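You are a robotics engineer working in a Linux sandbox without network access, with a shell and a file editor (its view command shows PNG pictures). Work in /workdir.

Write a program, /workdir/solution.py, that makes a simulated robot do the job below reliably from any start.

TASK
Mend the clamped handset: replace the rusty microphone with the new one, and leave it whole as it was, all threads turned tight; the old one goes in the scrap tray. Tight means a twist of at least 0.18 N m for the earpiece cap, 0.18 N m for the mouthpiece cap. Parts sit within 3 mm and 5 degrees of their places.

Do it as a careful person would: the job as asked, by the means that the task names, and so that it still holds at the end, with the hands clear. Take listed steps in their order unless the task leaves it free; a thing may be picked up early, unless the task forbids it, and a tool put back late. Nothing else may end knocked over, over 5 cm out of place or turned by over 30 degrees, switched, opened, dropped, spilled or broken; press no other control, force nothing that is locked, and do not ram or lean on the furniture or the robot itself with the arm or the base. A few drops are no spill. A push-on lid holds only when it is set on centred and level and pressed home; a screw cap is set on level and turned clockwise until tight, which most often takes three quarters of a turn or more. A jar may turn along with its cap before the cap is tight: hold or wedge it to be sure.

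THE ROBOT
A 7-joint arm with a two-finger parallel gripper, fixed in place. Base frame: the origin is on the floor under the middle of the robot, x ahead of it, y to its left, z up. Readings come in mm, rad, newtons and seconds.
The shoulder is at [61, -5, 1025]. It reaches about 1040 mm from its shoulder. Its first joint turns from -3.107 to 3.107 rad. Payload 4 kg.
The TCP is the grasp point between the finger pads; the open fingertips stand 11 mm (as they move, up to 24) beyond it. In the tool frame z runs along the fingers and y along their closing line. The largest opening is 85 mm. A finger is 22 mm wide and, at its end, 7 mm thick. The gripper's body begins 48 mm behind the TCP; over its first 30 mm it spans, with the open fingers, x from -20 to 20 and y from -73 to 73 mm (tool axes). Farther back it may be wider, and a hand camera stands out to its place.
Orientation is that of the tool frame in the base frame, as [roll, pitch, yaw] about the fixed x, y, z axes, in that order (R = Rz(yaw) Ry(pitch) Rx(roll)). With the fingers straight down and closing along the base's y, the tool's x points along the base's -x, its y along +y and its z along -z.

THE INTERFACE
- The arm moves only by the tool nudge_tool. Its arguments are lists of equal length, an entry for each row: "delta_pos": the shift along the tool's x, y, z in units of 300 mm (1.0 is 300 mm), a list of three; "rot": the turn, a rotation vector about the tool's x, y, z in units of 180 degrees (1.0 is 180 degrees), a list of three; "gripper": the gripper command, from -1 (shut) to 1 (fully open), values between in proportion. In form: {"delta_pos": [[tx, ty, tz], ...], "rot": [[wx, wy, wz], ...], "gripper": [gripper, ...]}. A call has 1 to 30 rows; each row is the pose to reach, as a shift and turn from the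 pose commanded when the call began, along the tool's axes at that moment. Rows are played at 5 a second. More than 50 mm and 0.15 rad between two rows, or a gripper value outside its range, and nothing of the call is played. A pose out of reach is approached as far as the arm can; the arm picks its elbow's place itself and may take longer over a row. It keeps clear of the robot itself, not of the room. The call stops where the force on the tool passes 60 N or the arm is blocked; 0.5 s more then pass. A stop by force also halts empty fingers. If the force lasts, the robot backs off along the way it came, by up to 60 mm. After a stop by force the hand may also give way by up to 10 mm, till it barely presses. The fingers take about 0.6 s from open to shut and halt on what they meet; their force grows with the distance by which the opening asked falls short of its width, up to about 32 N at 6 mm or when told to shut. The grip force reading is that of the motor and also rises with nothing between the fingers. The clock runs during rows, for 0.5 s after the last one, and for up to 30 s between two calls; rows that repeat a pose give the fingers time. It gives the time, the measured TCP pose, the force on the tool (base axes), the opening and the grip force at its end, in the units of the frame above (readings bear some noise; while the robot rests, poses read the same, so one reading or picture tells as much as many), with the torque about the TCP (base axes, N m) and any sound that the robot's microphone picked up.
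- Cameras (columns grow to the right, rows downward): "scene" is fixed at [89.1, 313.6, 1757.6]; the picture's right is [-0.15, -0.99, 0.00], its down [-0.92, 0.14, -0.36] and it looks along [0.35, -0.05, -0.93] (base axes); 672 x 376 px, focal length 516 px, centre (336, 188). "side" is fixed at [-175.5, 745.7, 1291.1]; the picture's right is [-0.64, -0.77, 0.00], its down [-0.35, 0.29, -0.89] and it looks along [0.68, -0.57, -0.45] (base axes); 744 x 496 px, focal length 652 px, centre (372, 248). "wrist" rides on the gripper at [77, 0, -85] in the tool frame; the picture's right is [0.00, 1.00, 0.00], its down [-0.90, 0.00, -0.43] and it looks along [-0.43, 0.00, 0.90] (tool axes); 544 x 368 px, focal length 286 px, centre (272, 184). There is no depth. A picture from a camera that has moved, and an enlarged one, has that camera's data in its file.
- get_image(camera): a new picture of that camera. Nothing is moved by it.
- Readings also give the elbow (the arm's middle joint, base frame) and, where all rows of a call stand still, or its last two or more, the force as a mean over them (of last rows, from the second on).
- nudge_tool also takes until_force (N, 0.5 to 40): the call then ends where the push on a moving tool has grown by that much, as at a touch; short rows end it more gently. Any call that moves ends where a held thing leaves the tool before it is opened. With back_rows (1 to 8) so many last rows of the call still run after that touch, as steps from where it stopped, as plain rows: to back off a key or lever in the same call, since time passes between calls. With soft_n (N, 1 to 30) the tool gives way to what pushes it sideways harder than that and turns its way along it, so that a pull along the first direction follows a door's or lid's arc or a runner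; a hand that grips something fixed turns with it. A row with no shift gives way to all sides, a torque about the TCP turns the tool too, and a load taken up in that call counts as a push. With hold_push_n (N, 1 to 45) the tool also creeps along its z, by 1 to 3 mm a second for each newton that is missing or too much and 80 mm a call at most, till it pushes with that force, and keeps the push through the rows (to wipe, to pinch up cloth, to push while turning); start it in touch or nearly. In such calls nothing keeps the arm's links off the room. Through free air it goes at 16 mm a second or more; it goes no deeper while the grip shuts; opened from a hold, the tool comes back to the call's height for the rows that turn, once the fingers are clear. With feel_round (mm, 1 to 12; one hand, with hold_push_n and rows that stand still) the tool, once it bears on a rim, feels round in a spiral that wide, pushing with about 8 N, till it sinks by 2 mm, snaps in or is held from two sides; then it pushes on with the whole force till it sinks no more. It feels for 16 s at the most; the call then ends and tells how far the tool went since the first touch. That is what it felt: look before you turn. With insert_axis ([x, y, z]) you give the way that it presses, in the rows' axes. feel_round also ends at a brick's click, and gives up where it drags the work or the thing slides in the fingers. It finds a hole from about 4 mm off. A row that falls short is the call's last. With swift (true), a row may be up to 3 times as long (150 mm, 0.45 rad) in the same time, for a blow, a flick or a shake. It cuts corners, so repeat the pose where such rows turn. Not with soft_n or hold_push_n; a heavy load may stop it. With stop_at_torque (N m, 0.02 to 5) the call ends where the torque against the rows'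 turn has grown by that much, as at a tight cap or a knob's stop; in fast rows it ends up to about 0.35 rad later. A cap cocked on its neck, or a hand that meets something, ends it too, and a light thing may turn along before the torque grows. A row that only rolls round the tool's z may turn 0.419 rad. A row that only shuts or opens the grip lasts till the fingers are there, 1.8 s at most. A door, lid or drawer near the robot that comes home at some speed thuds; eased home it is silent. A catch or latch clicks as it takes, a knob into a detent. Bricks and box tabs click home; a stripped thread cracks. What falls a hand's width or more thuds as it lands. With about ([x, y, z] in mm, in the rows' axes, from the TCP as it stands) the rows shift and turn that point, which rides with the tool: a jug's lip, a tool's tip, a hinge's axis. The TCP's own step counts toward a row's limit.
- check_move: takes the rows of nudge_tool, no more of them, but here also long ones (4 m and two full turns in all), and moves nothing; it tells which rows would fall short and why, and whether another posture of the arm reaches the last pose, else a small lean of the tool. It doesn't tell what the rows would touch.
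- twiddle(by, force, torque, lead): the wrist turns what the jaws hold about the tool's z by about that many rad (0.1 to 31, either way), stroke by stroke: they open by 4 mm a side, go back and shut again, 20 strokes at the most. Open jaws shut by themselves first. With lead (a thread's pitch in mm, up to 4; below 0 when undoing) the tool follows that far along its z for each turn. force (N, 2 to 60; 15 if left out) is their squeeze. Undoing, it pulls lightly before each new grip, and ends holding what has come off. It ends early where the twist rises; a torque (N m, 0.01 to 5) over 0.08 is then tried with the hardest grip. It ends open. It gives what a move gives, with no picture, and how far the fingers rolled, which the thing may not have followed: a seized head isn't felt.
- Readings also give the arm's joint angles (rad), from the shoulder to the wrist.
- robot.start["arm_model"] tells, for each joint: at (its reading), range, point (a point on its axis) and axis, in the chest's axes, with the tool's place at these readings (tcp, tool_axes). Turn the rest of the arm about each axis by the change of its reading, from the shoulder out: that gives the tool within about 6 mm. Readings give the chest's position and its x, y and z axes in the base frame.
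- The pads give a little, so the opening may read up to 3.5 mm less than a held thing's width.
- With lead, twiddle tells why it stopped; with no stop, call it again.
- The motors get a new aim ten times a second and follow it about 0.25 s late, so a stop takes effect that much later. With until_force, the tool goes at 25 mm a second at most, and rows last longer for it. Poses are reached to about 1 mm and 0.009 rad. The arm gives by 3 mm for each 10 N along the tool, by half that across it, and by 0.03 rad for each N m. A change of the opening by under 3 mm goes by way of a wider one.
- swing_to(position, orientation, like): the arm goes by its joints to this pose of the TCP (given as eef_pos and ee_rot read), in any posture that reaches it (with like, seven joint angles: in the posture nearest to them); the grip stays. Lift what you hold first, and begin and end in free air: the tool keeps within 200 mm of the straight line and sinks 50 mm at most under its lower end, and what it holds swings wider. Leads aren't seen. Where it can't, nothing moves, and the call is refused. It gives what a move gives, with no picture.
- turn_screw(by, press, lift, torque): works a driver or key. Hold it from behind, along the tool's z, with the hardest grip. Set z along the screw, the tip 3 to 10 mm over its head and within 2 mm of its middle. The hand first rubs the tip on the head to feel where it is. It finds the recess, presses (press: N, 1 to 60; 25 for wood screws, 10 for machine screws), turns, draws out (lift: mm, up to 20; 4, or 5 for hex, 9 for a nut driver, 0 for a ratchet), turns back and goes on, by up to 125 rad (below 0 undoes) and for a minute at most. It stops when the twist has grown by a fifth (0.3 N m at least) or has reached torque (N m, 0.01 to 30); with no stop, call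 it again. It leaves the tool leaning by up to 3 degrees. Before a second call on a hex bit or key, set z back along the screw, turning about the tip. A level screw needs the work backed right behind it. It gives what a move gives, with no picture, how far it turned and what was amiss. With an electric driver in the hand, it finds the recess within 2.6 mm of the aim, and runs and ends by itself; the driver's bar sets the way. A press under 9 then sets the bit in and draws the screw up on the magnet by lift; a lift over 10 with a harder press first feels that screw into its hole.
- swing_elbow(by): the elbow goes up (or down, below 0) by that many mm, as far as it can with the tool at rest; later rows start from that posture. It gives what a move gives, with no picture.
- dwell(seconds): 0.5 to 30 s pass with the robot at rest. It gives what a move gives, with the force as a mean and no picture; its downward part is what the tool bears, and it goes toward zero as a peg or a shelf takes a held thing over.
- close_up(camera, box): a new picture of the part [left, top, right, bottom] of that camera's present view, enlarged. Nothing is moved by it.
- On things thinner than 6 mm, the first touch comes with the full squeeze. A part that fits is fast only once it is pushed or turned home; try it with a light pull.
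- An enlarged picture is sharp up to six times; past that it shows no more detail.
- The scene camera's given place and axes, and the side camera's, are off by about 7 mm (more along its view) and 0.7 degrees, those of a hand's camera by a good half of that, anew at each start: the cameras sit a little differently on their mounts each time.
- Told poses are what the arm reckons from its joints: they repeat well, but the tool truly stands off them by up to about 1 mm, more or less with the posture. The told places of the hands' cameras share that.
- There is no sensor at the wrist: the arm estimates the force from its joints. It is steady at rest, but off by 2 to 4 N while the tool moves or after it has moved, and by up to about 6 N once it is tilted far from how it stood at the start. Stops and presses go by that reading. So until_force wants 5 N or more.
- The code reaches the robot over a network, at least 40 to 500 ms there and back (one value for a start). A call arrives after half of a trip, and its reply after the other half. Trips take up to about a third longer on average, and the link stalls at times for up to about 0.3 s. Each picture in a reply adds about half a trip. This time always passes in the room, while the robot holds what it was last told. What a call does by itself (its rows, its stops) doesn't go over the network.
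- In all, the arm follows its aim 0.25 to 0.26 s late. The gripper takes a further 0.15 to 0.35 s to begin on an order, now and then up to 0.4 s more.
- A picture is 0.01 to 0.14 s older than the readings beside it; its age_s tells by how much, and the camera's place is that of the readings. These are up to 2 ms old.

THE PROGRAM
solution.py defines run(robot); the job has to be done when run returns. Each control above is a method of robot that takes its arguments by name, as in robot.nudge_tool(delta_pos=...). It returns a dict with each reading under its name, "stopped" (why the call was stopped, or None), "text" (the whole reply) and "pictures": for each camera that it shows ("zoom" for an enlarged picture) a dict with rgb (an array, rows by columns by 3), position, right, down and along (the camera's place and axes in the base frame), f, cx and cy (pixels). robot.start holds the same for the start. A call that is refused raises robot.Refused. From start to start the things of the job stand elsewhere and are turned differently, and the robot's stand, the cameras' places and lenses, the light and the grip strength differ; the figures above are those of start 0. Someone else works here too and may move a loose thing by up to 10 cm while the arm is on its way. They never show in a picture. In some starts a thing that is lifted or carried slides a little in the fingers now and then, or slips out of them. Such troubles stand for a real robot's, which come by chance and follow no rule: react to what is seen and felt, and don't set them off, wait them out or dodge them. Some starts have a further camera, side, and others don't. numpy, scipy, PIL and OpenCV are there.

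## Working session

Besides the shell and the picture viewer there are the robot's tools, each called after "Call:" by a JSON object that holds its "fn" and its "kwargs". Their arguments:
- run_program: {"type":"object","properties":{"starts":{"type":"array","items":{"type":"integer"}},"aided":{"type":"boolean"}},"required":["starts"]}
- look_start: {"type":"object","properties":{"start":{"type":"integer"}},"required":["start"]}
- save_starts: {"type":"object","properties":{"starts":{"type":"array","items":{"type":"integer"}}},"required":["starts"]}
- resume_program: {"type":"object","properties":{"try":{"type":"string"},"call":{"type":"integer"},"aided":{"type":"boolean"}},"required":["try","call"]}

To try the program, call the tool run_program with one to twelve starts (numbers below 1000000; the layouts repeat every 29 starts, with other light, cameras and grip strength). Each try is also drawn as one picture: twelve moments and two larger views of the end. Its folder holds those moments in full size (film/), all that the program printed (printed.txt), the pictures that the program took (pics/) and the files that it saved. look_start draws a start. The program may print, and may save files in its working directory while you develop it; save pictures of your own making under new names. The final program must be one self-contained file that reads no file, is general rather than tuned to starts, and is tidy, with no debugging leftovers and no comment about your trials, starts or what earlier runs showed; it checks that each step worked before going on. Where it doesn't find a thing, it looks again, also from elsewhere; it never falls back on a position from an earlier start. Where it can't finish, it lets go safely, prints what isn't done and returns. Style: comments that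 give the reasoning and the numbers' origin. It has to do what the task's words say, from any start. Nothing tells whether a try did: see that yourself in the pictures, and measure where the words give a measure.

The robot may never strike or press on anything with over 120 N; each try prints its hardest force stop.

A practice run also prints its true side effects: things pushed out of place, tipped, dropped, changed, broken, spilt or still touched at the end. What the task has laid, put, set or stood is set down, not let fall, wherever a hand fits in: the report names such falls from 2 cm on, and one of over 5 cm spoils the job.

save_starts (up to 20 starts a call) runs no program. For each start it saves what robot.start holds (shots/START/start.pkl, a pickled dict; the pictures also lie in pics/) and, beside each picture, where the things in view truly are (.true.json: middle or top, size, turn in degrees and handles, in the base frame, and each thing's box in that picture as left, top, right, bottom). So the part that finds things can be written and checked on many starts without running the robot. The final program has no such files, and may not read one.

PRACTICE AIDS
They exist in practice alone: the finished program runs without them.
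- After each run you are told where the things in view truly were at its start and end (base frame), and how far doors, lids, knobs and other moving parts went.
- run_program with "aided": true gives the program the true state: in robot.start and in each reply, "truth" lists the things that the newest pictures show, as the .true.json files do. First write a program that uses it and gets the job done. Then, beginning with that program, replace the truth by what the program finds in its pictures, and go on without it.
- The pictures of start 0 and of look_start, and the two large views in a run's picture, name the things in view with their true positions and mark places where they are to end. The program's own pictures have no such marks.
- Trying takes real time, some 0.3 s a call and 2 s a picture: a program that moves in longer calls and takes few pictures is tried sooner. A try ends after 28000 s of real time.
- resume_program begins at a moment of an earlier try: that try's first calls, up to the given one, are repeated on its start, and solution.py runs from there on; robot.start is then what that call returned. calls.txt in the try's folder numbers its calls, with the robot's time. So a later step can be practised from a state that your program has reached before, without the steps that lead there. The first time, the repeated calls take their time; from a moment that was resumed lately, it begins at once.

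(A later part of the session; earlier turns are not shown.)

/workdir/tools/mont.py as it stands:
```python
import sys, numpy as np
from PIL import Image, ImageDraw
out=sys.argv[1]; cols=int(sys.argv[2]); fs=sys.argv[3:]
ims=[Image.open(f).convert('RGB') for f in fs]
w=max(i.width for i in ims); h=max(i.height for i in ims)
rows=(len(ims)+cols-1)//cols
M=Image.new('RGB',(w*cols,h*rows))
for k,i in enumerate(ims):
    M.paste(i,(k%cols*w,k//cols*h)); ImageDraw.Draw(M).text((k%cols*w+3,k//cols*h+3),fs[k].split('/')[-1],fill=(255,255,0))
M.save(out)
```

Call:
{"fn": "run_program", "kwargs": {"starts": [0], "aided": true}}

```text
start 0: the program ran to its end; ended at 85 s after 25 calls; force stops 0; side effects: none; picture: runs/005_start0/film.png
truly, at the start (base frame, mm): new microphone middle [462.0, 10.0, 749.0], turned 10.0 degrees; earpiece cap middle [407.0, 343.0, 802.0], turned -45.0 degrees; mouthpiece cap middle [513.0, 237.0, 803.0], turned -45.0 degrees; scrap tray top [315.0, 212.0, 744.0], turned 118.0 degrees
truly, at the end (base frame, mm): new microphone middle [462.0, 10.0, 749.0], turned 10.0 degrees; earpiece cap middle [407.0, 343.0, 802.0], turned -45.0 degrees; mouthpiece cap middle [570.0, 140.0, 754.0], turned 135.0 degrees; rusty microphone middle [513.0, 237.0, 802.0], turned -45.0 degrees; scrap tray top [315.0, 212.0, 744.0], turned 118.0 degrees; scrap tray middle [315.0, 212.0, 755.0], turned -62.0 degrees; handset leaflet middle [645.0, 569.0, 873.0], turned -46.0 degrees
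rophone', [462.0, 10.0, 749.0], 10.0, 0, [740.0, 758.0], [36.0, 36.0, 18.0]), ('mouthpiece cap', [512.0, 237.0, 836.0], 85.0, 0, [822.0, 850.0], [52.0, 52.0, 27.0]), ('rusty microphone', [513.0, 237.0, 802.0], -45.0, 0, [793.0, 811.0], [36.0, 36.0, 18.0])]
move t 73.0 p [511.3, 237.0, 889.1] rot [3.136, 0.006, 3.052] F [-0.8, 1.1, 1.9] T [-0.32, -0.12, -0.02] w 52.5 g 31.7 j [-0.012, 0.801, -0.895, 1.504, 0.661, 1.15, 2.049] stop None
move t 75.1 p [571.1, 140.3, 879.2] rot [-3.138, -0.002, -2.358] F [-2.2, 1.9, -1.3] T [-0.42, -0.33, -0.11] w 52.5 g 31.7 j [-0.26, 0.941, -1.075, 1.424, 0.841, 1.274, 3.039] stop None
move t 76.3 p [569.2, 139.7, 779.9] rot [3.14, 0.002, -2.351] F [-1.5, 0.0, 0.4] T [-0.17, -0.31, -0.04] w 52.5 g 31.5 j [-0.243, 1.077, -0.99, 1.52, 0.974, 1.093, 2.957] stop None
set t 78.2 p [569.7, 139.7, 767.2] rot [3.14, 0.0, -2.351] F [-2.1, 0.4, 1.3] T [-0.14, -0.39, 0.0] w 52.5 g 31.3 j [-0.236, 1.096, -0.972, 1.522, 0.988, 1.073, 2.95] stop stopped in row 5: the force on the tool changed by as much as was asked; the commanded pose now lies on the row's line, as far along as the tool got
   truth [('new microphone', [462.0, 10.0, 749.0], 10.0, 0, [740.0, 758.0], [36.0, 36.0, 18.0]), ('mouthpiece cap', [570.0, 140.0, 754.0], 135.0, 0, [740.0, 768.0], [52.0, 52.0, 27.0]), ('rusty microphone', [513.0, 237.0, 802.0], -45.0, 0, [793.0, 811.0], [36.0, 36.0, 18.0])]
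move t 80.4 p [569.8, 139.8, 767.2] rot [3.14, 0.0, -2.351] F [-2.0, 0.5, 0.3] T [-0.13, -0.47, 0.02] w 76.3 g 0.1 j [-0.236, 1.094, -0.972, 1.522, 0.988, 1.073, 2.95] stop None
   truth [('new microphone', [462.0, 10.0, 749.0], 10.0, 0, [740.0, 758.0], [36.0, 36.0, 18.0]), ('mouthpiece cap', [570.0, 140.0, 754.0], 135.0, 0, [740.0, 767.0], [52.0, 52.0, 27.0]), ('rusty microphone', [513.0, 237.0, 802.0], -45.0, 0, [793.0, 811.0], [36.0, 36.0, 18.0])]
move t 82.1 p [570.7, 140.5, 880.5] rot [3.14, 0.0, -2.359] F [-1.8, 0.0, -0.9] T [-0.09, -0.25, 0.0] w 76.3 g 0.1 j [-0.264, 0.939, -1.077, 1.424, 0.836, 1.272, 3.042] stop None
move t 83.3 p [513.0, 236.6, 866.3] rot [-3.14, -0.002, -2.361] F [-0.5, 0.0, -0.1] T [-0.03, -0.06, -0.04] w 76.3 g 0.1 j [-0.065, 0.916, -1.045, 1.515, 0.829, 1.203, 2.801] stop None
   truth [('new microphone', [462.0, 10.0, 749.0], 10.0, 0, [740.0, 758.0], [36.0, 36.0, 18.0]), ('mouthpiece cap', [570.0, 140.0, 754.0], 135.0, 0, [740.0, 767.0], [52.0, 52.0, 27.0]), ('rusty microphone', [513.0, 237.0, 802.0], -45.0, 0, [793.0, 811.0], [36.0, 36.0, 18.0])]
```

```bash
cd /workdir; d=$(ls -d runs/* | tail -1); cat $d/printed.txt | cut -c1-330 | head -30; python3 tools/mont.py v/a.png 3 $d/pics/*zoom*.png $(ls $d/pics/*wrist.png | tail -1)
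```

```text
move t 3.2 p [513.8, 235.8, 937.2] rot [3.14, -0.005, -2.356] F [-1.7, 1.6, -0.4] T [-0.49, -0.25, 0.03] w 85.3 g 0.1 j [0.745, 0.592, 0.447, 1.445, -0.265, 1.169, -2.616] stop None
move t 5.2 p [512.9, 238.9, 847.2] rot [3.14, 0.004, -2.356] F [-1.6, 0.2, 0.6] T [-0.08, -0.23, 0.04] w 85.3 g 0.0 j [0.731, 0.702, 0.41, 1.571, -0.328, 0.935, -2.567] stop None
move t 6.5 p [513.0, 236.5, 813.9] rot [3.14, 0.002, -2.356] F [-0.5, 1.4, 1.9] T [-0.27, -0.07, -0.01] w 85.3 g 0.0 j [0.717, 0.75, 0.393, 1.602, -0.354, 0.857, -2.543] stop None
move t 7.4 p [512.8, 236.8, 815.5] rot [-3.138, -0.004, -2.356] F [-0.6, 1.9, 0.2] T [-0.47, -0.03, -0.16] w 85.3 g 0.1 j [0.726, 0.752, 0.4, 1.597, -0.349, 0.867, -2.552] stop None
grip t 9.7 p [512.8, 237.1, 816.3] rot [-3.136, -0.004, -2.356] F [-0.6, 2.5, -0.8] T [-0.41, -0.08, 0.21] w 52.5 g 31.4 j [0.728, 0.75, 0.4, 1.595, -0.347, 0.867, -2.553] stop None
time: 68.8
eef_pos: [511.9, 236.4, 828.6]
ee_rot: [3.136, 0.006, 3.052]
force: [-1.2, 1.3, -2.2]
torque: [-0.28, -0.28, -0.14]
gripper_width: 52.5
grasp_force: 31.2
joint angles: [0.01, 0.881, -0.84, 1.569, 0.737, 1.025, 1.991]
elbow: [381.8, -4.2, 1295.9]
chest position: [-0.1, -0.0, 1024.7]
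chest axes: [[1.0, 0.0, 0.0], [0.0, 1.0, 0.0], [0.0, 0.0, 1.0]]
fingers rolled: -14.835
strokes: 5
stopped: it has come off its thread and is still held
dict_keys(['stopped', 'text', 'time', 'eef_pos', 'ee_rot', 'force', 'torque', 'gripper_width', 'grasp_force', 'joint angles', 'elbow', 'chest position', 'chest axes', 'fingers rolled', 'strokes', 'truth', 'pictures'])
   truth [('new microphone', [462.0, 10.0, 749.0], 10.0, 0, [740.0, 758.0], [36.0, 36.0, 18.0]), ('mouthpiece cap', [512.0, 237.0, 815.0], 85.0, 0, [801.0, 829.0], [52.0, 52.0, 27.0])]
pull t 71.2 p [511.9, 236.4, 848.9] rot [3.136, 0.006, 3.052] F [-2.2, 0.9, -2.4] T [-0.23, -0.42, -0.06] w 52.5 g 32.0 j [0.0, 0.853, -0.86, 1.55, 0.71, 1.065, 2.012] stop None
   truth [('new microphone', [462.0, 10.0, 749.0], 10.0, 0, [740.0, 758.0], [36.0, 36.0, 18.0]), ('mouthpiece cap', [512.0, 237.0, 836.0], 85.0, 0, [822.0, 850.0], [52.0, 52.0, 27.0]), ('rusty microphone', [513.0, 237.0, 802.0], -45.0, 0, [793.0, 811.0], [36.0, 36.0, 18.0])]
move t 73.0 p [511.3, 237.0, 889.1] rot [3.136, 0.006, 3.052] F [-0.8, 1.1, 1.9] T [-0.32, -0.12, -0.02] w 52.5 g 31.7 j [-0.012, 0.801, -0.895, 1.504, 0.661, 1.15, 2.049] stop None
move t 75.1 p [571.1, 140.3, 879.2] rot [-3.138, -0.002, -2.358] F [-2.2, 1.9, -1.3] T [-0.42, -0.33, -0.11] w 52.5 g 31.7 j [-0.26, 0.941, -1.075, 1.424, 0.841, 1.274, 3.039] stop None
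move t 76.3 p [569.2, 139.7, 779.9] rot [3.14, 0.002, -2.351] F [-1.5, 0.0, 0.4] T [-0.17, -0.31, -0.04] w 52.5 g 31.5 j [-0.243, 1.077, -0.99, 1.52, 0.974, 1.093, 2.957] stop None
set t 78.2 p [569.7, 139.7, 767.2] rot [3.14, 0.0, -2.351] F [-2.1, 0.4, 1.3] T [-0.14, -0.39, 0.0] w 52.5 g 31.3 j [-0.236, 1.096, -0.972, 1.522, 0.988, 1.073, 2.95] stop stopped in row 5: the force on the tool changed by as much as was asked; the commanded pose now lies on the row's line, as far along as the tool got
   truth [('new microphone', [462.0, 10.0, 749.0], 10.0, 0, [740.0, 758.0], [36.0, 36.0, 18.0]), ('mouthpiece cap', [570.0, 140.0, 754.0], 135.0, 0, [740.0, 768.0], [52.0, 52.0, 27.0]), ('rusty microphone', [513.0, 237.0, 802.0], -45.0, 0, [793.0, 811.0], [36.0, 36.0, 18.0])]
move t 80.4 p [569.8, 139.8, 767.2] rot [3.14, 0.0, -2.351] F [-2.0, 0.5, 0.3] T [-0.13, -0.47, 0.02] w 76.3 g 0.1 j [-0.236, 1.094, -0.972, 1.522, 0.988, 1.073, 2.95] stop None
   truth [('new microphone', [462.0, 10.0, 749.0], 10.0, 0, [740.0, 758.0], [36.0, 36.0, 18.0]), ('mouthpiece cap', [570.0, 140.0, 754.0], 135.0, 0, [740.0, 767.0], [52.0, 52.0, 27.0]), ('rusty microphone', [513.0, 237.0, 802.0], -45.0, 0, [793.0, 811.0], [36.0, 36.0, 18.0])]
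```

View /workdir/v/a.png

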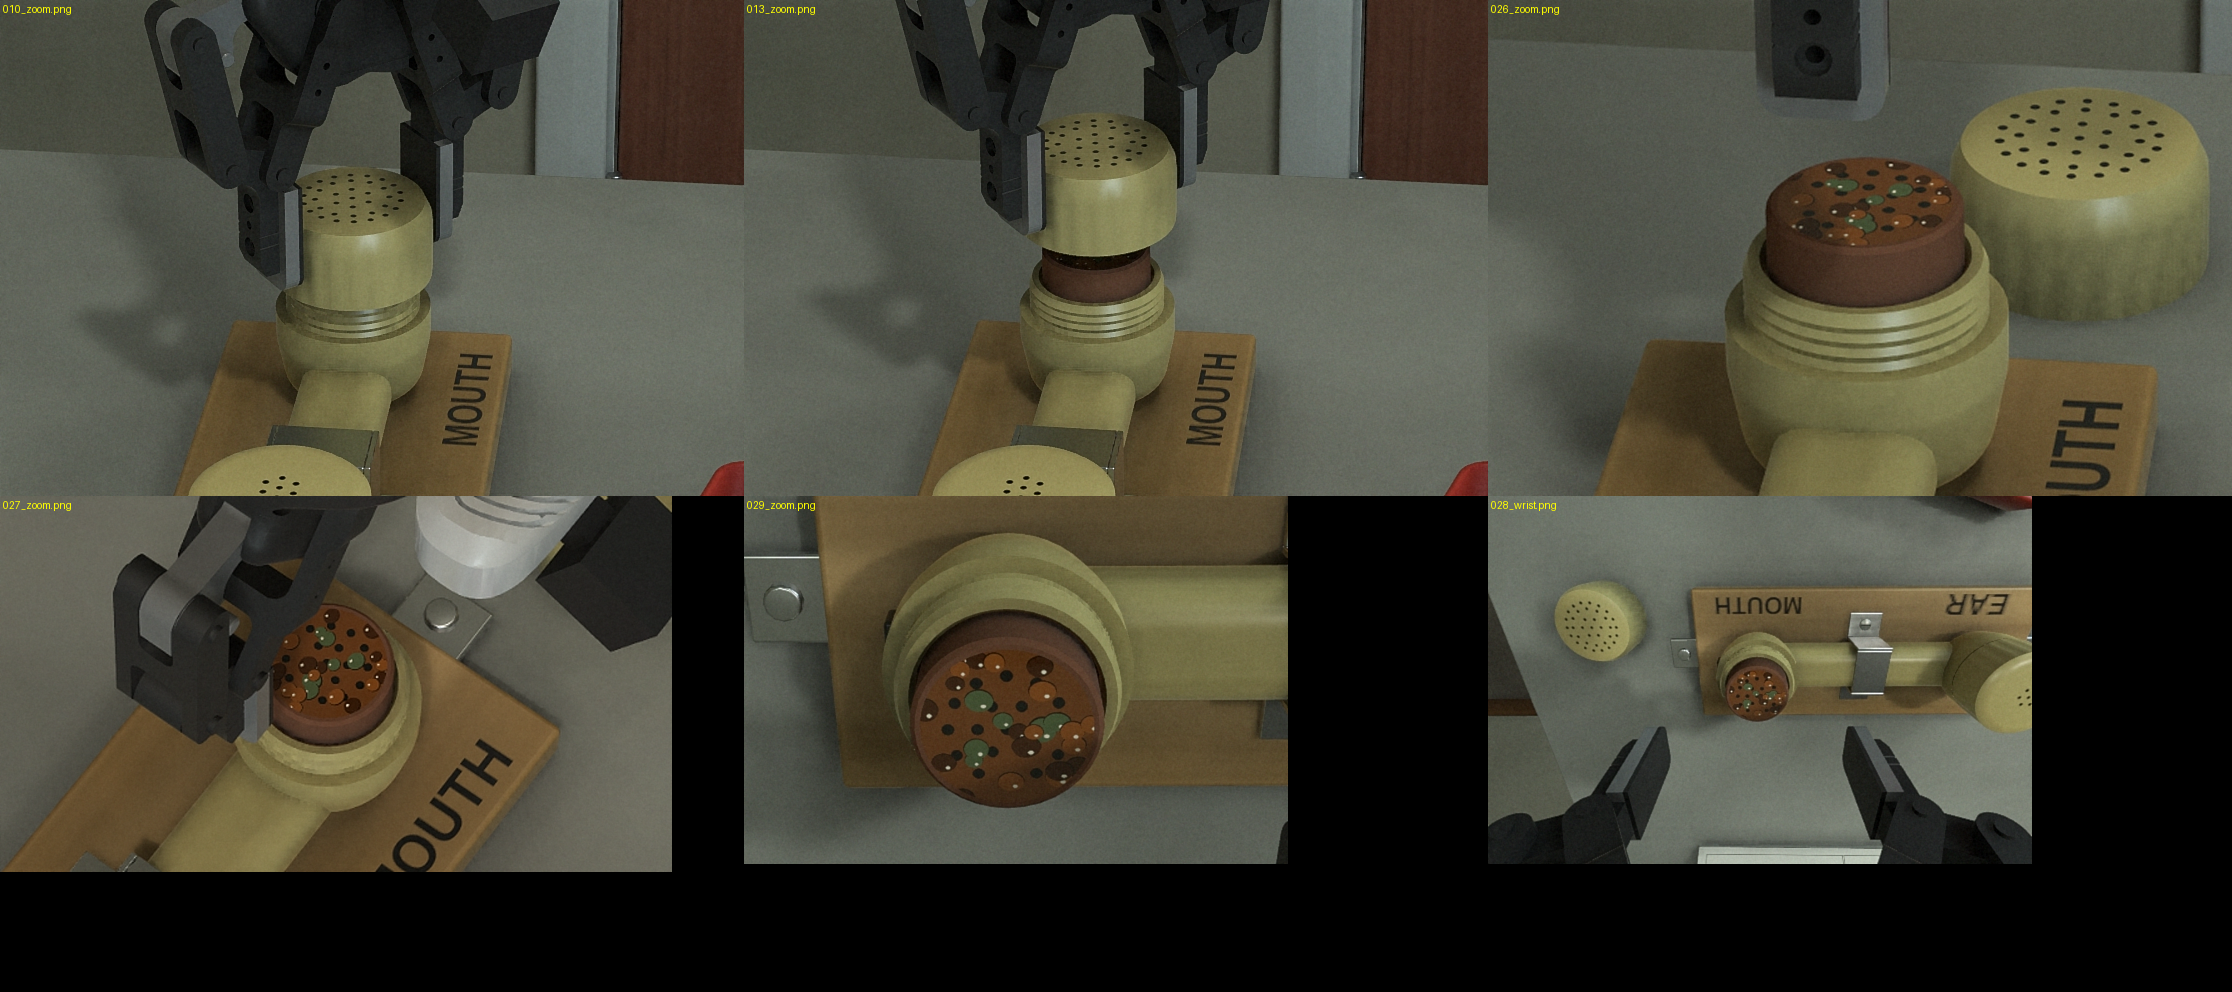

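```bash
cd /workdir; cat > tools/lib0.py <<'E'
import numpy as np, cv2, pickle
from scipy.spatial.transform import Rotation as Rot

def down(yaw):
    return Rot.from_euler('xyz',[np.pi,0,yaw])

class Arm:
    def __init__(s, robot):
        s.robot=robot; s.r=robot.start; s.grip=1.0 if s.r['grasp_force']<5 else -1.0; s.n=0; s.sync()
    def sync(s): s.cp,s.cR=s.p,s.R
    @property
    def p(s): return np.array(s.r['eef_pos'],float)
    @property
    def R(s): return Rot.from_euler('xyz',s.r['ee_rot'])
    def log(s,tag):
        r=s.r
        print(tag,'t',r['time'],'p',r['eef_pos'],'e',np.round(s.p-s.cp,1),np.round((s.R*s.cR.inv()).as_rotvec()*1000).astype(int),'yaw',r['ee_rot'][2],'F',r.get('mean force',r['force']),'T',r['torque'],'w',r['gripper_width'],'g',r['grasp_force'],'j7',r['joint angles'][6],r['stopped'] or '',{k:v for k,v in r.items() if k not in STD} or '')
    def move(s,p=None,R=None,grip=None,step=40,astep=0.14,hold=0,tag='move',**kw):
        p0,R0=s.cp,s.cR
        p=p0 if p is None else np.array(p,float); R=R0 if R is None else R
        if grip is not None: s.grip=grip
        d=R0.inv().apply(p-p0); w=(R0.inv()*R).as_rotvec()
        n=int(max(1,np.ceil(np.linalg.norm(d)/step),np.ceil(np.linalg.norm(w)/astep)))
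        n=min(n,30-hold)
        fr=[(i+1)/n for i in range(n)]+[1]*hold
        s.r=s.robot.nudge_tool(delta_pos=[list(d*f/300) for f in fr],rot=[list(w*f/np.pi) for f in fr],gripper=[s.grip]*len(fr),**kw)
        s.cp,s.cR=p,R
        s.log(tag)
        if s.r['stopped'] or 'hold_push_n' in kw or 'soft_n' in kw: s.sync()
        return s.r
    def tw(s,**kw):
        s.r=s.robot.twiddle(**kw); s.sync(); s.log('twiddle')
    def keep(s,name,r=None):
        r=r or s.r
        pickle.dump(r,open(name+'.pkl','wb'))
    def zoom(s,cam,P,size,name=None,c=None):
        c=c or s.robot.get_image(camera=cam)['pictures'][cam]
        u=proj(c,P); h=size/2*c['f']/((np.asarray(P)-c['position'])@c['along'])
        r=s.robot.close_up(camera=cam,box=[int(u[0]-h),int(u[1]-h),int(u[0]+h),int(u[1]+h)])
        if name: pickle.dump((r,s.r),open(name+'.pkl','wb'))
        return r
    def tr(s,cam='side'):
        r=s.robot.get_image(camera=cam)
        print('   truth',[(t['name'][:5],t['centre'],t.get('yaw'),t.get('tilt'),t.get('foot_top_z')) for t in r['truth'] if 'centre' in t and ('mic' in t['name'] or 'piece' in t['name'])])
        return r
STD={'stopped', 'text', 'time', 'eef_pos', 'ee_rot', 'force', 'torque', 'gripper_width', 'grasp_force', 'joint angles', 'elbow', 'chest position', 'chest axes', 'truth', 'pictures','mean force',"joints allow a turn about the tool's z of"}
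def proj(c,P):
    d=np.asarray(P,float)-c['position']
    z=d@c['along']
    return np.stack([c['cx']+c['f']*(d@c['right'])/z, c['cy']+c['f']*(d@c['down'])/z],-1)
def thing(r,name):
    for t in r['truth']:
        if t['name']==name and 'centre' in t: return t
E
cat > /tmp/body.py <<'E'
def run(robot):
    a=Arm(robot)
    m=np.array(thing(robot.start,'mouthpiece cap')['centre'])+[0,0,14]
    yaw=np.pi+np.pi/4
    a.move(m+[0,0,200],down(yaw))
    a.move(m+[0,0,40],down(yaw))
    a.move();a.move()
    for d in ([0.5,0,0],[0.5,0,0],[0,0.5,0],[0,0,0.5],[-1,0,0],[0,-0.5,-0.5],[3,0,0],[-3,0,0]):
        a.move(a.cp+d,hold=1,tag=str(d))
    k=0
    for dy,tilt,h,off in [(0,0,40,0),(0,0,120,0),(0,0,25,30),(0,.35,40,0),(0,-.35,40,0),(1.57,0,40,0),(3.14,0,40,0),(3.14,0,100,0),(3.14,.35,40,0),(3.14,-.35,40,0),(1.57,0,80,0)]:
        R=down(yaw+dy)*Rot.from_rotvec([0,tilt,0])
        a.move(m-R.apply([0,off,h]),R,hold=2)
        a.zoom('wrist',m,64,'cal%02d'%k); k+=1
    print(robot.get_image(camera='wrist')['text'])
    for g in (0.5,0,-0.5,-1):
        a.move(grip=g,hold=2); robot.get_image(camera='wrist')
    a.move(m+[0,0,35],down(yaw+1.57))
    a.move(m+[0,0,10],step=3,until_force=6,tag='touch')
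    a.move(hold=2)
    a.move(m+[0,0,60])
E
cat tools/lib0.py /tmp/body.py > solution.py
```

```text
(no output)
```

Call:
{"fn": "run_program", "kwargs": {"starts": [0,2,9], "aided": true}}

```text
start 0: the program ran to its end; ended at 61 s after 58 calls; force stops 0; side effects: none; picture: runs/006_start0/film.png
truly, at the start (base frame, mm): new microphone middle [462.0, 10.0, 749.0], turned 10.0 degrees; earpiece cap middle [407.0, 343.0, 802.0], turned -45.0 degrees; mouthpiece cap middle [513.0, 237.0, 803.0], turned -45.0 degrees; scrap tray top [315.0, 212.0, 744.0], turned 118.0 degrees
truly, at the end (base frame, mm): new microphone middle [462.0, 10.0, 749.0], turned 10.0 degrees; earpiece cap middle [407.0, 343.0, 802.0], turned -45.0 degrees; mouthpiece cap middle [513.0, 237.0, 803.0], turned -45.0 degrees; scrap tray top [315.0, 212.0, 744.0], turned 118.0 degrees; scrap tray middle [315.0, 212.0, 755.0], turned -62.0 degrees; handset leaflet middle [645.0, 569.0, 873.0], turned -46.0 degrees
truly, parts that move: television power button slides from 0 (shut) to 2 (open) mm: -0 at the start, -0 to -0 on the way, -0 at the end
 T [0.05, -0.04, 0.01] w 85.3 g 0.0 j7 -2.697  
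move t 26.6 p [503.5, 228.0, 855.3] e [0.2 0.7 0.7] [-3  1 -3] yaw -2.359 F [0.41, 1.22, 0.13] T [-0.35, 0.06, -0.06] w 85.3 g 0.1 j7 -2.018  
move t 30.6 p [514.0, 237.2, 857.4] e [1.  0.2 0.4] [-3  3  3] yaw -0.783 F [-1.39, 0.13, -0.39] T [-0.39, -0.27, 0.15] w 85.3 g 0.1 j7 -1.11  
move t 34.7 p [513.3, 237.3, 857.4] e [0.3 0.3 0.4] [-3 -3 -2] yaw 0.782 F [-1.7, 1.18, 0.18] T [-0.12, -0.35, -0.01] w 85.3 g 0.0 j7 0.187  
move t 36.7 p [513.7, 236.6, 917.2] e [ 0.7 -0.4  0.2] [ 1  1 -2] yaw 0.782 F [-1.6, 0.06, -0.61] T [-0.23, -0.23, -0.02] w 85.3 g 0.1 j7 0.208  
move t 39.1 p [503.8, 227.4, 855.6] e [0.5 0.1 1. ] [ 1 -3  2] yaw 0.786 F [-1.28, 1.89, 0.88] T [-0.41, -0.26, -0.07] w 85.3 g 0.1 j7 0.335  
move t 42.0 p [523.4, 247.2, 855.1] e [0.7 0.5 0.5] [-2 -1 -1] yaw 0.782 F [-3.34, -1.05, 0.11] T [0.03, -0.44, 0.12] w 85.3 g 0.1 j7 0.211  
move t 46.0 p [513.8, 237.6, 898.1] e [0.8 0.6 1.1] [ 3 -3  1] yaw -0.785 F [-0.5, 1.0, -1.1] T [-0.27, -0.27, -0.04] w 85.3 g 0.0 j7 -1.087  
taken
move t 48.5 p [513.8, 237.5, 898.0] e [0.8 0.5 1. ] [ 3 -3  1] yaw -0.785 F [-0.73, 1.06, -0.44] T [-0.32, -0.34, -0.1] w 64.4 g 0.0 j7 -1.086  
move t 50.5 p [513.8, 237.5, 898.0] e [0.8 0.5 1. ] [ 3 -3  1] yaw -0.785 F [-0.74, 1.22, -0.48] T [-0.35, -0.24, -0.1] w 42.3 g 0.1 j7 -1.086  
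move t 52.5 p [513.8, 237.5, 898.0] e [0.8 0.5 1. ] [ 3 -3  1] yaw -0.785 F [-0.8, 1.12, -0.42] T [-0.3, -0.26, -0.06] w 21.2 g 0.0 j7 -1.086  
move t 54.4 p [513.8, 237.5, 897.9] e [0.8 0.5 0.9] [ 3 -3  1] yaw -0.785 F [-0.88, 1.04, -0.24] T [-0.31, -0.29, -0.13] w 0.0 g 24.3 j7 -1.086  
move t 55.8 p [513.8, 237.0, 852.3] e [0.8 0.  0.3] [0 0 0] yaw -0.786 F [-2.7, 0.2, 1.3] T [-0.15, -0.41, 0.05] w 0.0 g 24.4 j7 -1.068  
touch t 57.9 p [514.0, 237.6, 840.8] e [ 1.   0.6 13.8] [0 0 0] yaw -0.786 F [-2.3, 1.0, 1.6] T [-0.19, -0.29, 0.05] w 0.0 g 23.7 j7 -1.065 stopped in row 7: the force on the tool changed by as much as was asked; the commanded pose now lies on the row's line, as far along as the tool got {'stopped in row 7': "the force on the tool changed by as much as was asked; the commanded pose now lies on the row's line, as far along as the tool got"}
move t 59.1 p [514.2, 237.7, 840.8] e [0.2 0.1 0. ] [0 0 0] yaw -0.786 F [-2.22, 1.1, 1.48] T [-0.23, -0.25, 0.1] w 0.0 g 24.1 j7 -1.065  
move t 60.8 p [512.5, 236.9, 875.9] e [-0.5 -0.1 -1.1] [0 0 0] yaw -0.786 F [-0.2, 0.3, -0.5] T [-0.14, -0.01, -0.08] w 0.0 g 23.4 j7 -1.08

start 2: the program ran to its end; ended at 53 s after 58 calls; force stops 0; side effects: none; picture: runs/006_start2/film.png
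truly, at the start (base frame, mm): new microphone middle [506.0, 419.0, 749.0], turned -170.0 degrees; earpiece cap middle [407.0, 414.0, 802.0], turned -45.0 degrees; mouthpiece cap middle [513.0, 308.0, 803.0], turned -45.0 degrees; scrap tray top [417.0, 196.0, 744.0], turned 111.0 degrees; scrap tray middle [417.0, 196.0, 755.0], turned -69.0 degrees; blue lead middle [87.0, 568.0, 742.0]; blue plug middle [189.0, 631.0, 744.0], turned -45.0 degrees; pocket router middle [272.0, 703.0, 768.0], turned -45.0 degrees; handset leaflet middle [595.0, 539.0, 873.0], turned -42.0 degrees; blue plug middle [150.0, 670.0, 744.0], turned -45.0 degrees
truly, at the end (base frame, mm): new microphone middle [506.0, 419.0, 749.0], turned -170.0 degrees; earpiece cap middle [407.0, 414.0, 802.0], turned -45.0 degrees; mouthpiece cap middle [513.0, 308.0, 803.0], turned -45.0 degrees; scrap tray top [417.0, 196.0, 744.0], turned 111.0 degrees; scrap tray middle [417.0, 196.0, 755.0], turned -69.0 degrees; handset leaflet middle [595.0, 539.0, 873.0], turned -42.0 degrees
 6: joint 7 at its end (1 is at the shoulder); short by 1.0 mm and 0.122 rad)'}
move t 28.8 p [507.7, 302.1, 855.3] e [-5.3 -5.9 -1.7] [  204   200 -2453] yaw -1.674 F [-0.2, -0.7, -0.3] T [0.15, 0.04, -0.1] w 85.3 g 0.1 j7 3.06  {'out of reach, approached as far as the arm can': 'row 1 (row 1: joint 7 at its end (1 is at the shoulder); short by 0.0 mm and 0.14 rad)'}
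move t 30.8 p [501.5, 290.2, 914.7] e [-11.5 -17.8  -2.3] [  199   197 -2453] yaw -1.674 F [-1.43, -3.08, 2.31] T [0.45, -0.06, -0.11] w 85.3 g 0.0 j7 3.061  
move t 32.3 p [505.6, 304.3, 883.2] e [ 2.3  6.  28.6] [  299   420 -2437] yaw -1.704 F [0.3, -1.4, 0.9] T [0.27, 0.08, -0.09] w 85.3 g 0.0 j7 3.06  {'out of reach, approached as far as the arm can': 'row 2 (row 2: joint 6, 7 at its end (1 is at the shoulder); short by 8.0 mm and 0.07 rad)'}
move t 34.3 p [504.5, 288.1, 876.1] e [-18.2 -29.6  21.5] [  145    82 -2489] yaw -1.679 F [0.3, -0.4, 1.2] T [0.15, 0.28, -0.27] w 85.3 g 0.1 j7 3.058  {'out of reach, approached as far as the arm can': 'row 4 (row 4: joint 7 at its end (1 is at the shoulder); short by 5.0 mm and 0.14 rad)'}
move t 38.2 p [503.0, 298.0, 919.4] e [-10.  -10.   22.4] [  137    82 -2490] yaw 3.0 F [-0.79, -0.56, 0.17] T [0.16, -0.18, -0.22] w 85.3 g 0.0 j7 1.501  
taken
move t 40.6 p [503.0, 298.0, 919.5] e [-10.  -10.   22.5] [  137    82 -2490] yaw 3.0 F [-0.74, -0.51, -0.09] T [0.11, -0.16, -0.23] w 64.0 g 0.1 j7 1.501  
move t 42.5 p [503.0, 298.0, 919.5] e [-10.  -10.   22.5] [  137    82 -2490] yaw 3.0 F [-0.88, -0.47, 0.09] T [0.09, -0.12, -0.16] w 42.1 g 0.0 j7 1.501  
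move t 44.7 p [503.0, 298.0, 919.5] e [-10.  -10.   22.5] [  137    82 -2490] yaw 3.0 F [-0.79, -0.34, 0.11] T [0.15, -0.07, -0.18] w 21.3 g 0.0 j7 1.501  
move t 46.6 p [503.0, 298.0, 919.5] e [-10.  -10.   22.5] [  137    82 -2490] yaw 3.0 F [-0.84, -0.16, 0.19] T [0.07, 0.05, -0.23] w 0.0 g 30.7 j7 1.501  
move t 47.9 p [505.7, 302.1, 874.9] e [-7.3 -5.9 22.9] [  137    82 -2490] yaw 3.0 F [-0.1, -1.8, 1.5] T [0.3, 0.05, -0.11] w 0.0 g 30.6 j7 1.484  
touch t 50.4 p [507.8, 304.4, 850.4] e [-5.2 -3.6 23.4] [  139    81 -2490] yaw 3.0 F [-0.4, -0.8, 0.5] T [0.26, 0.05, 0.02] w 0.0 g 30.9 j7 1.478  
move t 51.6 p [507.8, 304.4, 850.5] e [-5.2 -3.6 23.5] [  137    82 -2490] yaw 3.0 F [-0.4, -0.52, 0.53] T [0.18, -0.04, -0.06] w 0.0 g 31.0 j7 1.478  
move t 52.7 p [504.4, 299.1, 900.0] e [-8.6 -8.9 23. ] [  140    84 -2489] yaw 3.0 F [0.2, -1.6, -0.3] T [0.19, 0.3, -0.16] w 0.0 g 31.0 j7 1.492

start 9: the program ran to its end; ended at 59 s after 58 calls; force stops 0; side effects: none; picture: runs/006_start9/film.png
truly, at the start (base frame, mm): new microphone middle [335.0, 156.0, 749.0], turned 22.0 degrees; earpiece cap middle [407.0, 343.0, 802.0], turned -45.0 degrees; mouthpiece cap middle [513.0, 237.0, 803.0], turned -45.0 degrees; scrap tray top [227.0, 334.0, 744.0], turned 131.0 degrees; scrap tray middle [227.0, 334.0, 755.0], turned -49.0 degrees; handset leaflet middle [603.0, 488.0, 873.0], turned -53.0 degrees; blue plug middle [189.0, 560.0, 744.0], turned -45.0 degrees
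truly, at the end (base frame, mm): new microphone middle [335.0, 156.0, 749.0], turned 22.0 degrees; earpiece cap middle [407.0, 343.0, 802.0], turned -45.0 degrees; mouthpiece cap middle [513.0, 237.0, 803.0], turned -45.0 degrees; scrap tray top [227.0, 334.0, 744.0], turned 131.0 degrees; handset leaflet middle [603.0, 488.0, 873.0], turned -53.0 degrees; scrap tray middle [227.0, 334.0, 755.0], turned -49.0 degrees
truly, parts that move: television power button slides from 0 (shut) to 2 (open) mm: -0 at the start, -0 to -0 on the way, -0 at the end
6.4 -2.2] [  209   212 -2496] yaw -1.718 F [1.3, -0.8, 0.4] T [0.16, 0.13, 0.01] w 85.1 g 0.0 j7 3.06  {'out of reach, approached as far as the arm can': 'row 1 (row 1: joint 7 at its end (1 is at the shoulder); short by 0.0 mm and 0.14 rad)'}
move t 34.3 p [501.0, 218.4, 913.4] e [-12.  -18.6  -3.6] [  210   214 -2496] yaw -1.718 F [1.38, 0.14, -0.35] T [-0.04, 0.14, 0.13] w 85.1 g 0.0 j7 3.06  
move t 36.9 p [509.5, 244.2, 856.3] e [ 6.2 16.9  1.7] [  204   209 -2495] yaw -1.74 F [0.76, -1.34, -0.42] T [0.19, -0.02, -0.01] w 85.1 g 0.0 j7 3.065  
move t 39.0 p [506.9, 230.5, 852.2] e [-15.8 -16.2  -2.4] [   14  -179 -2519] yaw -1.719 F [1.1, 1.0, -0.7] T [-0.08, 0.06, 0.07] w 85.1 g 0.1 j7 3.056  {'out of reach, approached as far as the arm can': 'row 3 (row 3: joint 7 at its end (1 is at the shoulder); short by 2.0 mm and 0.052 rad)'}
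move t 43.3 p [507.4, 249.7, 892.8] e [-5.6 12.7 -4.2] [   10  -188 -2518] yaw 2.978 F [0.66, -0.78, -0.47] T [0.1, 0.05, 0.04] w 85.1 g 0.0 j7 1.552  
taken
move t 46.4 p [507.4, 249.6, 892.7] e [-5.6 12.6 -4.3] [   11  -188 -2517] yaw 2.979 F [0.53, -1.21, -0.38] T [0.16, -0.03, 0.03] w 64.4 g 0.0 j7 1.552  
move t 48.7 p [507.4, 249.6, 892.7] e [-5.6 12.6 -4.3] [   11  -188 -2517] yaw 2.979 F [0.51, -1.5, -0.17] T [0.15, 0.01, 0.04] w 42.5 g 0.1 j7 1.552  
move t 50.9 p [507.4, 249.6, 892.7] e [-5.6 12.6 -4.3] [   11  -188 -2517] yaw 2.979 F [0.83, -1.35, -0.48] T [0.13, 0.02, 0.03] w 21.2 g 0.0 j7 1.552  
move t 53.0 p [507.4, 249.6, 892.7] e [-5.6 12.6 -4.3] [   11  -188 -2517] yaw 2.979 F [0.67, -1.36, -0.32] T [0.15, 0.03, 0.04] w 0.0 g 21.8 j7 1.552  
move t 54.6 p [509.6, 243.1, 847.9] e [-3.4  6.1 -4.1] [   10  -188 -2518] yaw 2.978 F [0.0, -0.9, 1.1] T [0.17, -0.09, 0.02] w 0.0 g 21.9 j7 1.525  
touch t 56.4 p [510.2, 242.0, 841.7] e [-2.8  5.  14.7] [   10  -188 -2518] yaw 2.978 F [0.5, -1.2, 1.7] T [0.22, 0.0, -0.03] w 0.0 g 22.1 j7 1.525 stopped in row 5: the force on the tool changed by as much as was asked; the commanded pose now lies on the row's line, as far along as the tool got {'stopped in row 5': "the force on the tool changed by as much as was asked; the commanded pose now lies on the row's line, as far along as the tool got"}
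move t 57.8 p [510.3, 242.3, 841.8] e [0.1 0.3 0.1] [0 0 1] yaw 2.979 F [0.35, -0.85, 0.85] T [0.22, -0.06, -0.02] w 0.0 g 21.7 j7 1.525  
move t 58.7 p [512.2, 237.6, 877.3] e [-0.8  0.6  0.3] [2 0 1] yaw 2.979 F [0.9, 0.1, -1.3] T [-0.04, 0.02, -0.04] w 0.0 g 21.8 j7 1.564
```

```bash
cd /workdir; ls runs; d=$(ls -d runs/* | tail -1); ls $d; cat $d/printed.txt | cut -c1-230 | head -40; python3 tools/mont.py v/a.png 4 $d/pics/*zoom*.png $(ls $d/pics/*wrist.png | tail -5)
```

```text
003_start0
004_start0
005_start0
006_start0
006_start2
006_start9
cal00.pkl
cal01.pkl
cal02.pkl
cal03.pkl
cal04.pkl
cal05.pkl
cal06.pkl
cal07.pkl
cal08.pkl
cal09.pkl
cal10.pkl
calls.txt
film
film.png
pics
printed.txt
solution.py
move t 2.5 p [513.6, 236.0, 1016.8] e [ 0.6 -1.  -0.2] [0 3 2] yaw -2.354 F [0.9, 0.0, -0.8] T [0.04, 0.18, 0.0] w 85.1 g 0.1 j7 3.061  
move t 4.1 p [512.3, 237.1, 856.2] e [-0.7  0.1 -0.8] [-2  4  3] yaw -2.353 F [2.0, -1.0, 0.2] T [0.14, 0.25, 0.05] w 85.1 g 0.1 j7 2.892  
move t 5.0 p [512.6, 236.7, 856.7] e [-0.4 -0.3 -0.3] [-2  1  2] yaw -2.354 F [2.09, -1.55, -0.19] T [0.24, 0.25, 0.01] w 85.1 g 0.0 j7 2.892  
move t 6.0 p [512.6, 236.7, 856.6] e [-0.4 -0.3 -0.4] [-2  1  2] yaw -2.354 F [2.01, -1.94, -0.19] T [0.28, 0.25, 0.0] w 85.1 g 0.0 j7 2.892  
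[0.5, 0, 0] t 7.1 p [513.6, 237.1, 856.6] e [ 0.1  0.1 -0.4] [-2  1  2] yaw -2.354 F [1.3, -1.5, -0.8] T [0.24, 0.17, 0.02] w 85.1 g 0.0 j7 2.894  
[0.5, 0, 0] t 8.3 p [514.5, 237.1, 856.5] e [ 0.5  0.1 -0.5] [-2  1  2] yaw -2.354 F [1.4, -0.8, -0.9] T [0.07, 0.21, 0.07] w 85.1 g 0.2 j7 2.896  
[0, 0.5, 0] t 9.5 p [514.4, 237.1, 856.5] e [ 0.4 -0.4 -0.5] [-2  1  2] yaw -2.354 F [1.6, -0.5, -1.1] T [0.03, 0.25, 0.04] w 85.1 g 0.1 j7 2.896  
[0, 0, 0.5] t 10.6 p [514.6, 237.2, 857.5] e [ 0.6 -0.3  0. ] [-2  1  2] yaw -2.354 F [0.3, -0.2, -1.2] T [0.05, 0.05, 0.01] w 85.1 g 0.1 j7 2.897  
[-1, 0, 0] t 11.8 p [513.2, 236.9, 857.3] e [ 0.2 -0.6 -0.2] [-2  1  2] yaw -2.354 F [1.3, -0.3, -1.3] T [0.11, 0.22, -0.01] w 85.1 g 0.1 j7 2.894  
[0, -0.5, -0.5] t 12.9 p [513.1, 236.8, 856.3] e [ 0.1 -0.2 -0.7] [-2  1  2] yaw -2.354 F [0.9, -0.2, -0.7] T [0.12, 0.17, 0.08] w 85.1 g 0.0 j7 2.894  
[3, 0, 0] t 14.1 p [516.1, 236.3, 856.5] e [ 0.1 -0.7 -0.5] [-2  1  2] yaw -2.354 F [-1.2, 0.5, -1.3] T [-0.05, -0.19, -0.02] w 85.1 g 0.1 j7 2.899  
[-3, 0, 0] t 15.2 p [513.8, 236.9, 856.6] e [ 0.8 -0.1 -0.4] [-2  1  2] yaw -2.354 F [0.8, -0.7, -0.8] T [0.2, 0.03, -0.04] w 85.1 g 0.1 j7 2.894  
move t 16.6 p [513.9, 236.9, 856.6] e [ 0.9 -0.1 -0.4] [-2  1  2] yaw -2.354 F [0.71, -0.98, -1.1] T [0.26, -0.01, -0.06] w 85.1 g 0.0 j7 2.894  
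move t 18.9 p [513.1, 236.8, 936.8] e [ 0.1 -0.2 -0.2] [-2  1  2] yaw -2.354 F [0.72, -0.67, -1.18] T [0.12, 0.14, 0.08] w 85.1 g 0.2 j7 2.964  
move t 21.5 p [534.6, 215.6, 841.7] e [ 0.4 -0.2 -0.3] [-2  1  2] yaw -2.354 F [0.0, -0.19, -0.81] T [0.2, -0.31, 0.04] w 85.1 g 0.1 j7 2.944  
move t 24.0 p [522.9, 246.4, 853.9] e [ 0.2 -0.3 -0.7] [-1  0 -2] yaw -2.358 F [1.27, -0.62, -0.89] T [0.1, 0.22, -0.08] w 85.1 g 0.0 j7 3.016  
move t 26.9 p [503.1, 227.5, 854.2] e [-0.2  0.2 -0.4] [0 2 4] yaw -2.353 F [3.56, 0.24, 0.64] T [-0.01, 0.53, 0.14] w 85.1 g 0.2 j7 2.463  
move t 30.3 p [507.4, 230.6, 854.6] e [-5.6 -6.4 -2.4] [ 234    4 -934] yaw -1.717 F [1.5, -0.7, 1.1] T [0.12, 0.2, -0.01] w 85.1 g 0.1 j7 3.06  {'out of reach, approached as far as the arm can': 'row 6 (row 6: joint 7 at its end 
move t 32.0 p [507.4, 230.6, 854.8] e [-5.6 -6.4 -2.2] [  209   212 -2496] yaw -1.718 F [1.3, -0.8, 0.4] T [0.16, 0.13, 0.01] w 85.1 g 0.0 j7 3.06  {'out of reach, approached as far as the arm can': 'row 1 (row 1: joint 7 at its e
move t 34.3 p [501.0, 218.4, 913.4] e [-12.  -18.6  -3.6] [  210   214 -2496] yaw -1.718 F [1.38, 0.14, -0.35] T [-0.04, 0.14, 0.13] w 85.1 g 0.0 j7 3.06  
move t 36.9 p [509.5, 244.2, 856.3] e [ 6.2 16.9  1.7] [  204   209 -2495] yaw -1.74 F [0.76, -1.34, -0.42] T [0.19, -0.02, -0.01] w 85.1 g 0.0 j7 3.065  
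move t 39.0 p [506.9, 230.5, 852.2] e [-15.8 -16.2  -2.4] [   14  -179 -2519] yaw -1.719 F [1.1, 1.0, -0.7] T [-0.08, 0.06, 0.07] w 85.1 g 0.1 j7 3.056  {'out of reach, approached as far as the arm can': 'row 3 (row 3: joint 7 at 
move t 43.3 p [507.4, 249.7, 892.8] e [-5.6 12.7 -4.2] [   10  -188 -2518] yaw 2.978 F [0.66, -0.78, -0.47] T [0.1, 0.05, 0.04] w 85.1 g 0.0 j7 1.552  
taken
move t 46.4 p [507.4, 249.6, 892.7] e [-5.6 12.6 -4.3] [   11  -188 -2517] yaw 2.979 F [0.53, -1.21, -0.38] T [0.16, -0.03, 0.03] w 64.4 g 0.0 j7 1.552  
move t 48.7 p [507.4, 249.6, 892.7] e [-5.6 12.6 -4.3] [   11  -188 -2517] yaw 2.979 F [0.51, -1.5, -0.17] T [0.15, 0.01, 0.04] w 42.5 g 0.1 j7 1.552  
move t 50.9 p [507.4, 249.6, 892.7] e [-5.6 12.6 -4.3] [   11  -188 -2517] yaw 2.979 F [0.83, -1.35, -0.48] T [0.13, 0.02, 0.03] w 21.2 g 0.0 j7 1.552  
move t 53.0 p [507.4, 249.6, 892.7] e [-5.6 12.6 -4.3] [   11  -188 -2517] yaw 2.979 F [0.67, -1.36, -0.32] T [0.15, 0.03, 0.04] w 0.0 g 21.8 j7 1.552  
move t 54.6 p [509.6, 243.1, 847.9] e [-3.4  6.1 -4.1] [   10  -188 -2518] yaw 2.978 F [0.0, -0.9, 1.1] T [0.17, -0.09, 0.02] w 0.0 g 21.9 j7 1.525  
touch t 56.4 p [510.2, 242.0, 841.7] e [-2.8  5.  14.7] [   10  -188 -2518] yaw 2.978 F [0.5, -1.2, 1.7] T [0.22, 0.0, -0.03] w 0.0 g 22.1 j7 1.525 stopped in row 5: the force on the tool changed by as much as was asked; the comma
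move t 57.8 p [510.3, 242.3, 841.8] e [0.1 0.3 0.1] [0 0 1] yaw 2.979 F [0.35, -0.85, 0.85] T [0.22, -0.06, -0.02] w 0.0 g 21.7 j7 1.525  
move t 58.7 p [512.2, 237.6, 877.3] e [-0.8  0.6  0.3] [2 0 1] yaw 2.979 F [0.9, 0.1, -1.3] T [-0.04, 0.02, -0.04] w 0.0 g 21.8 j7 1.564  
```

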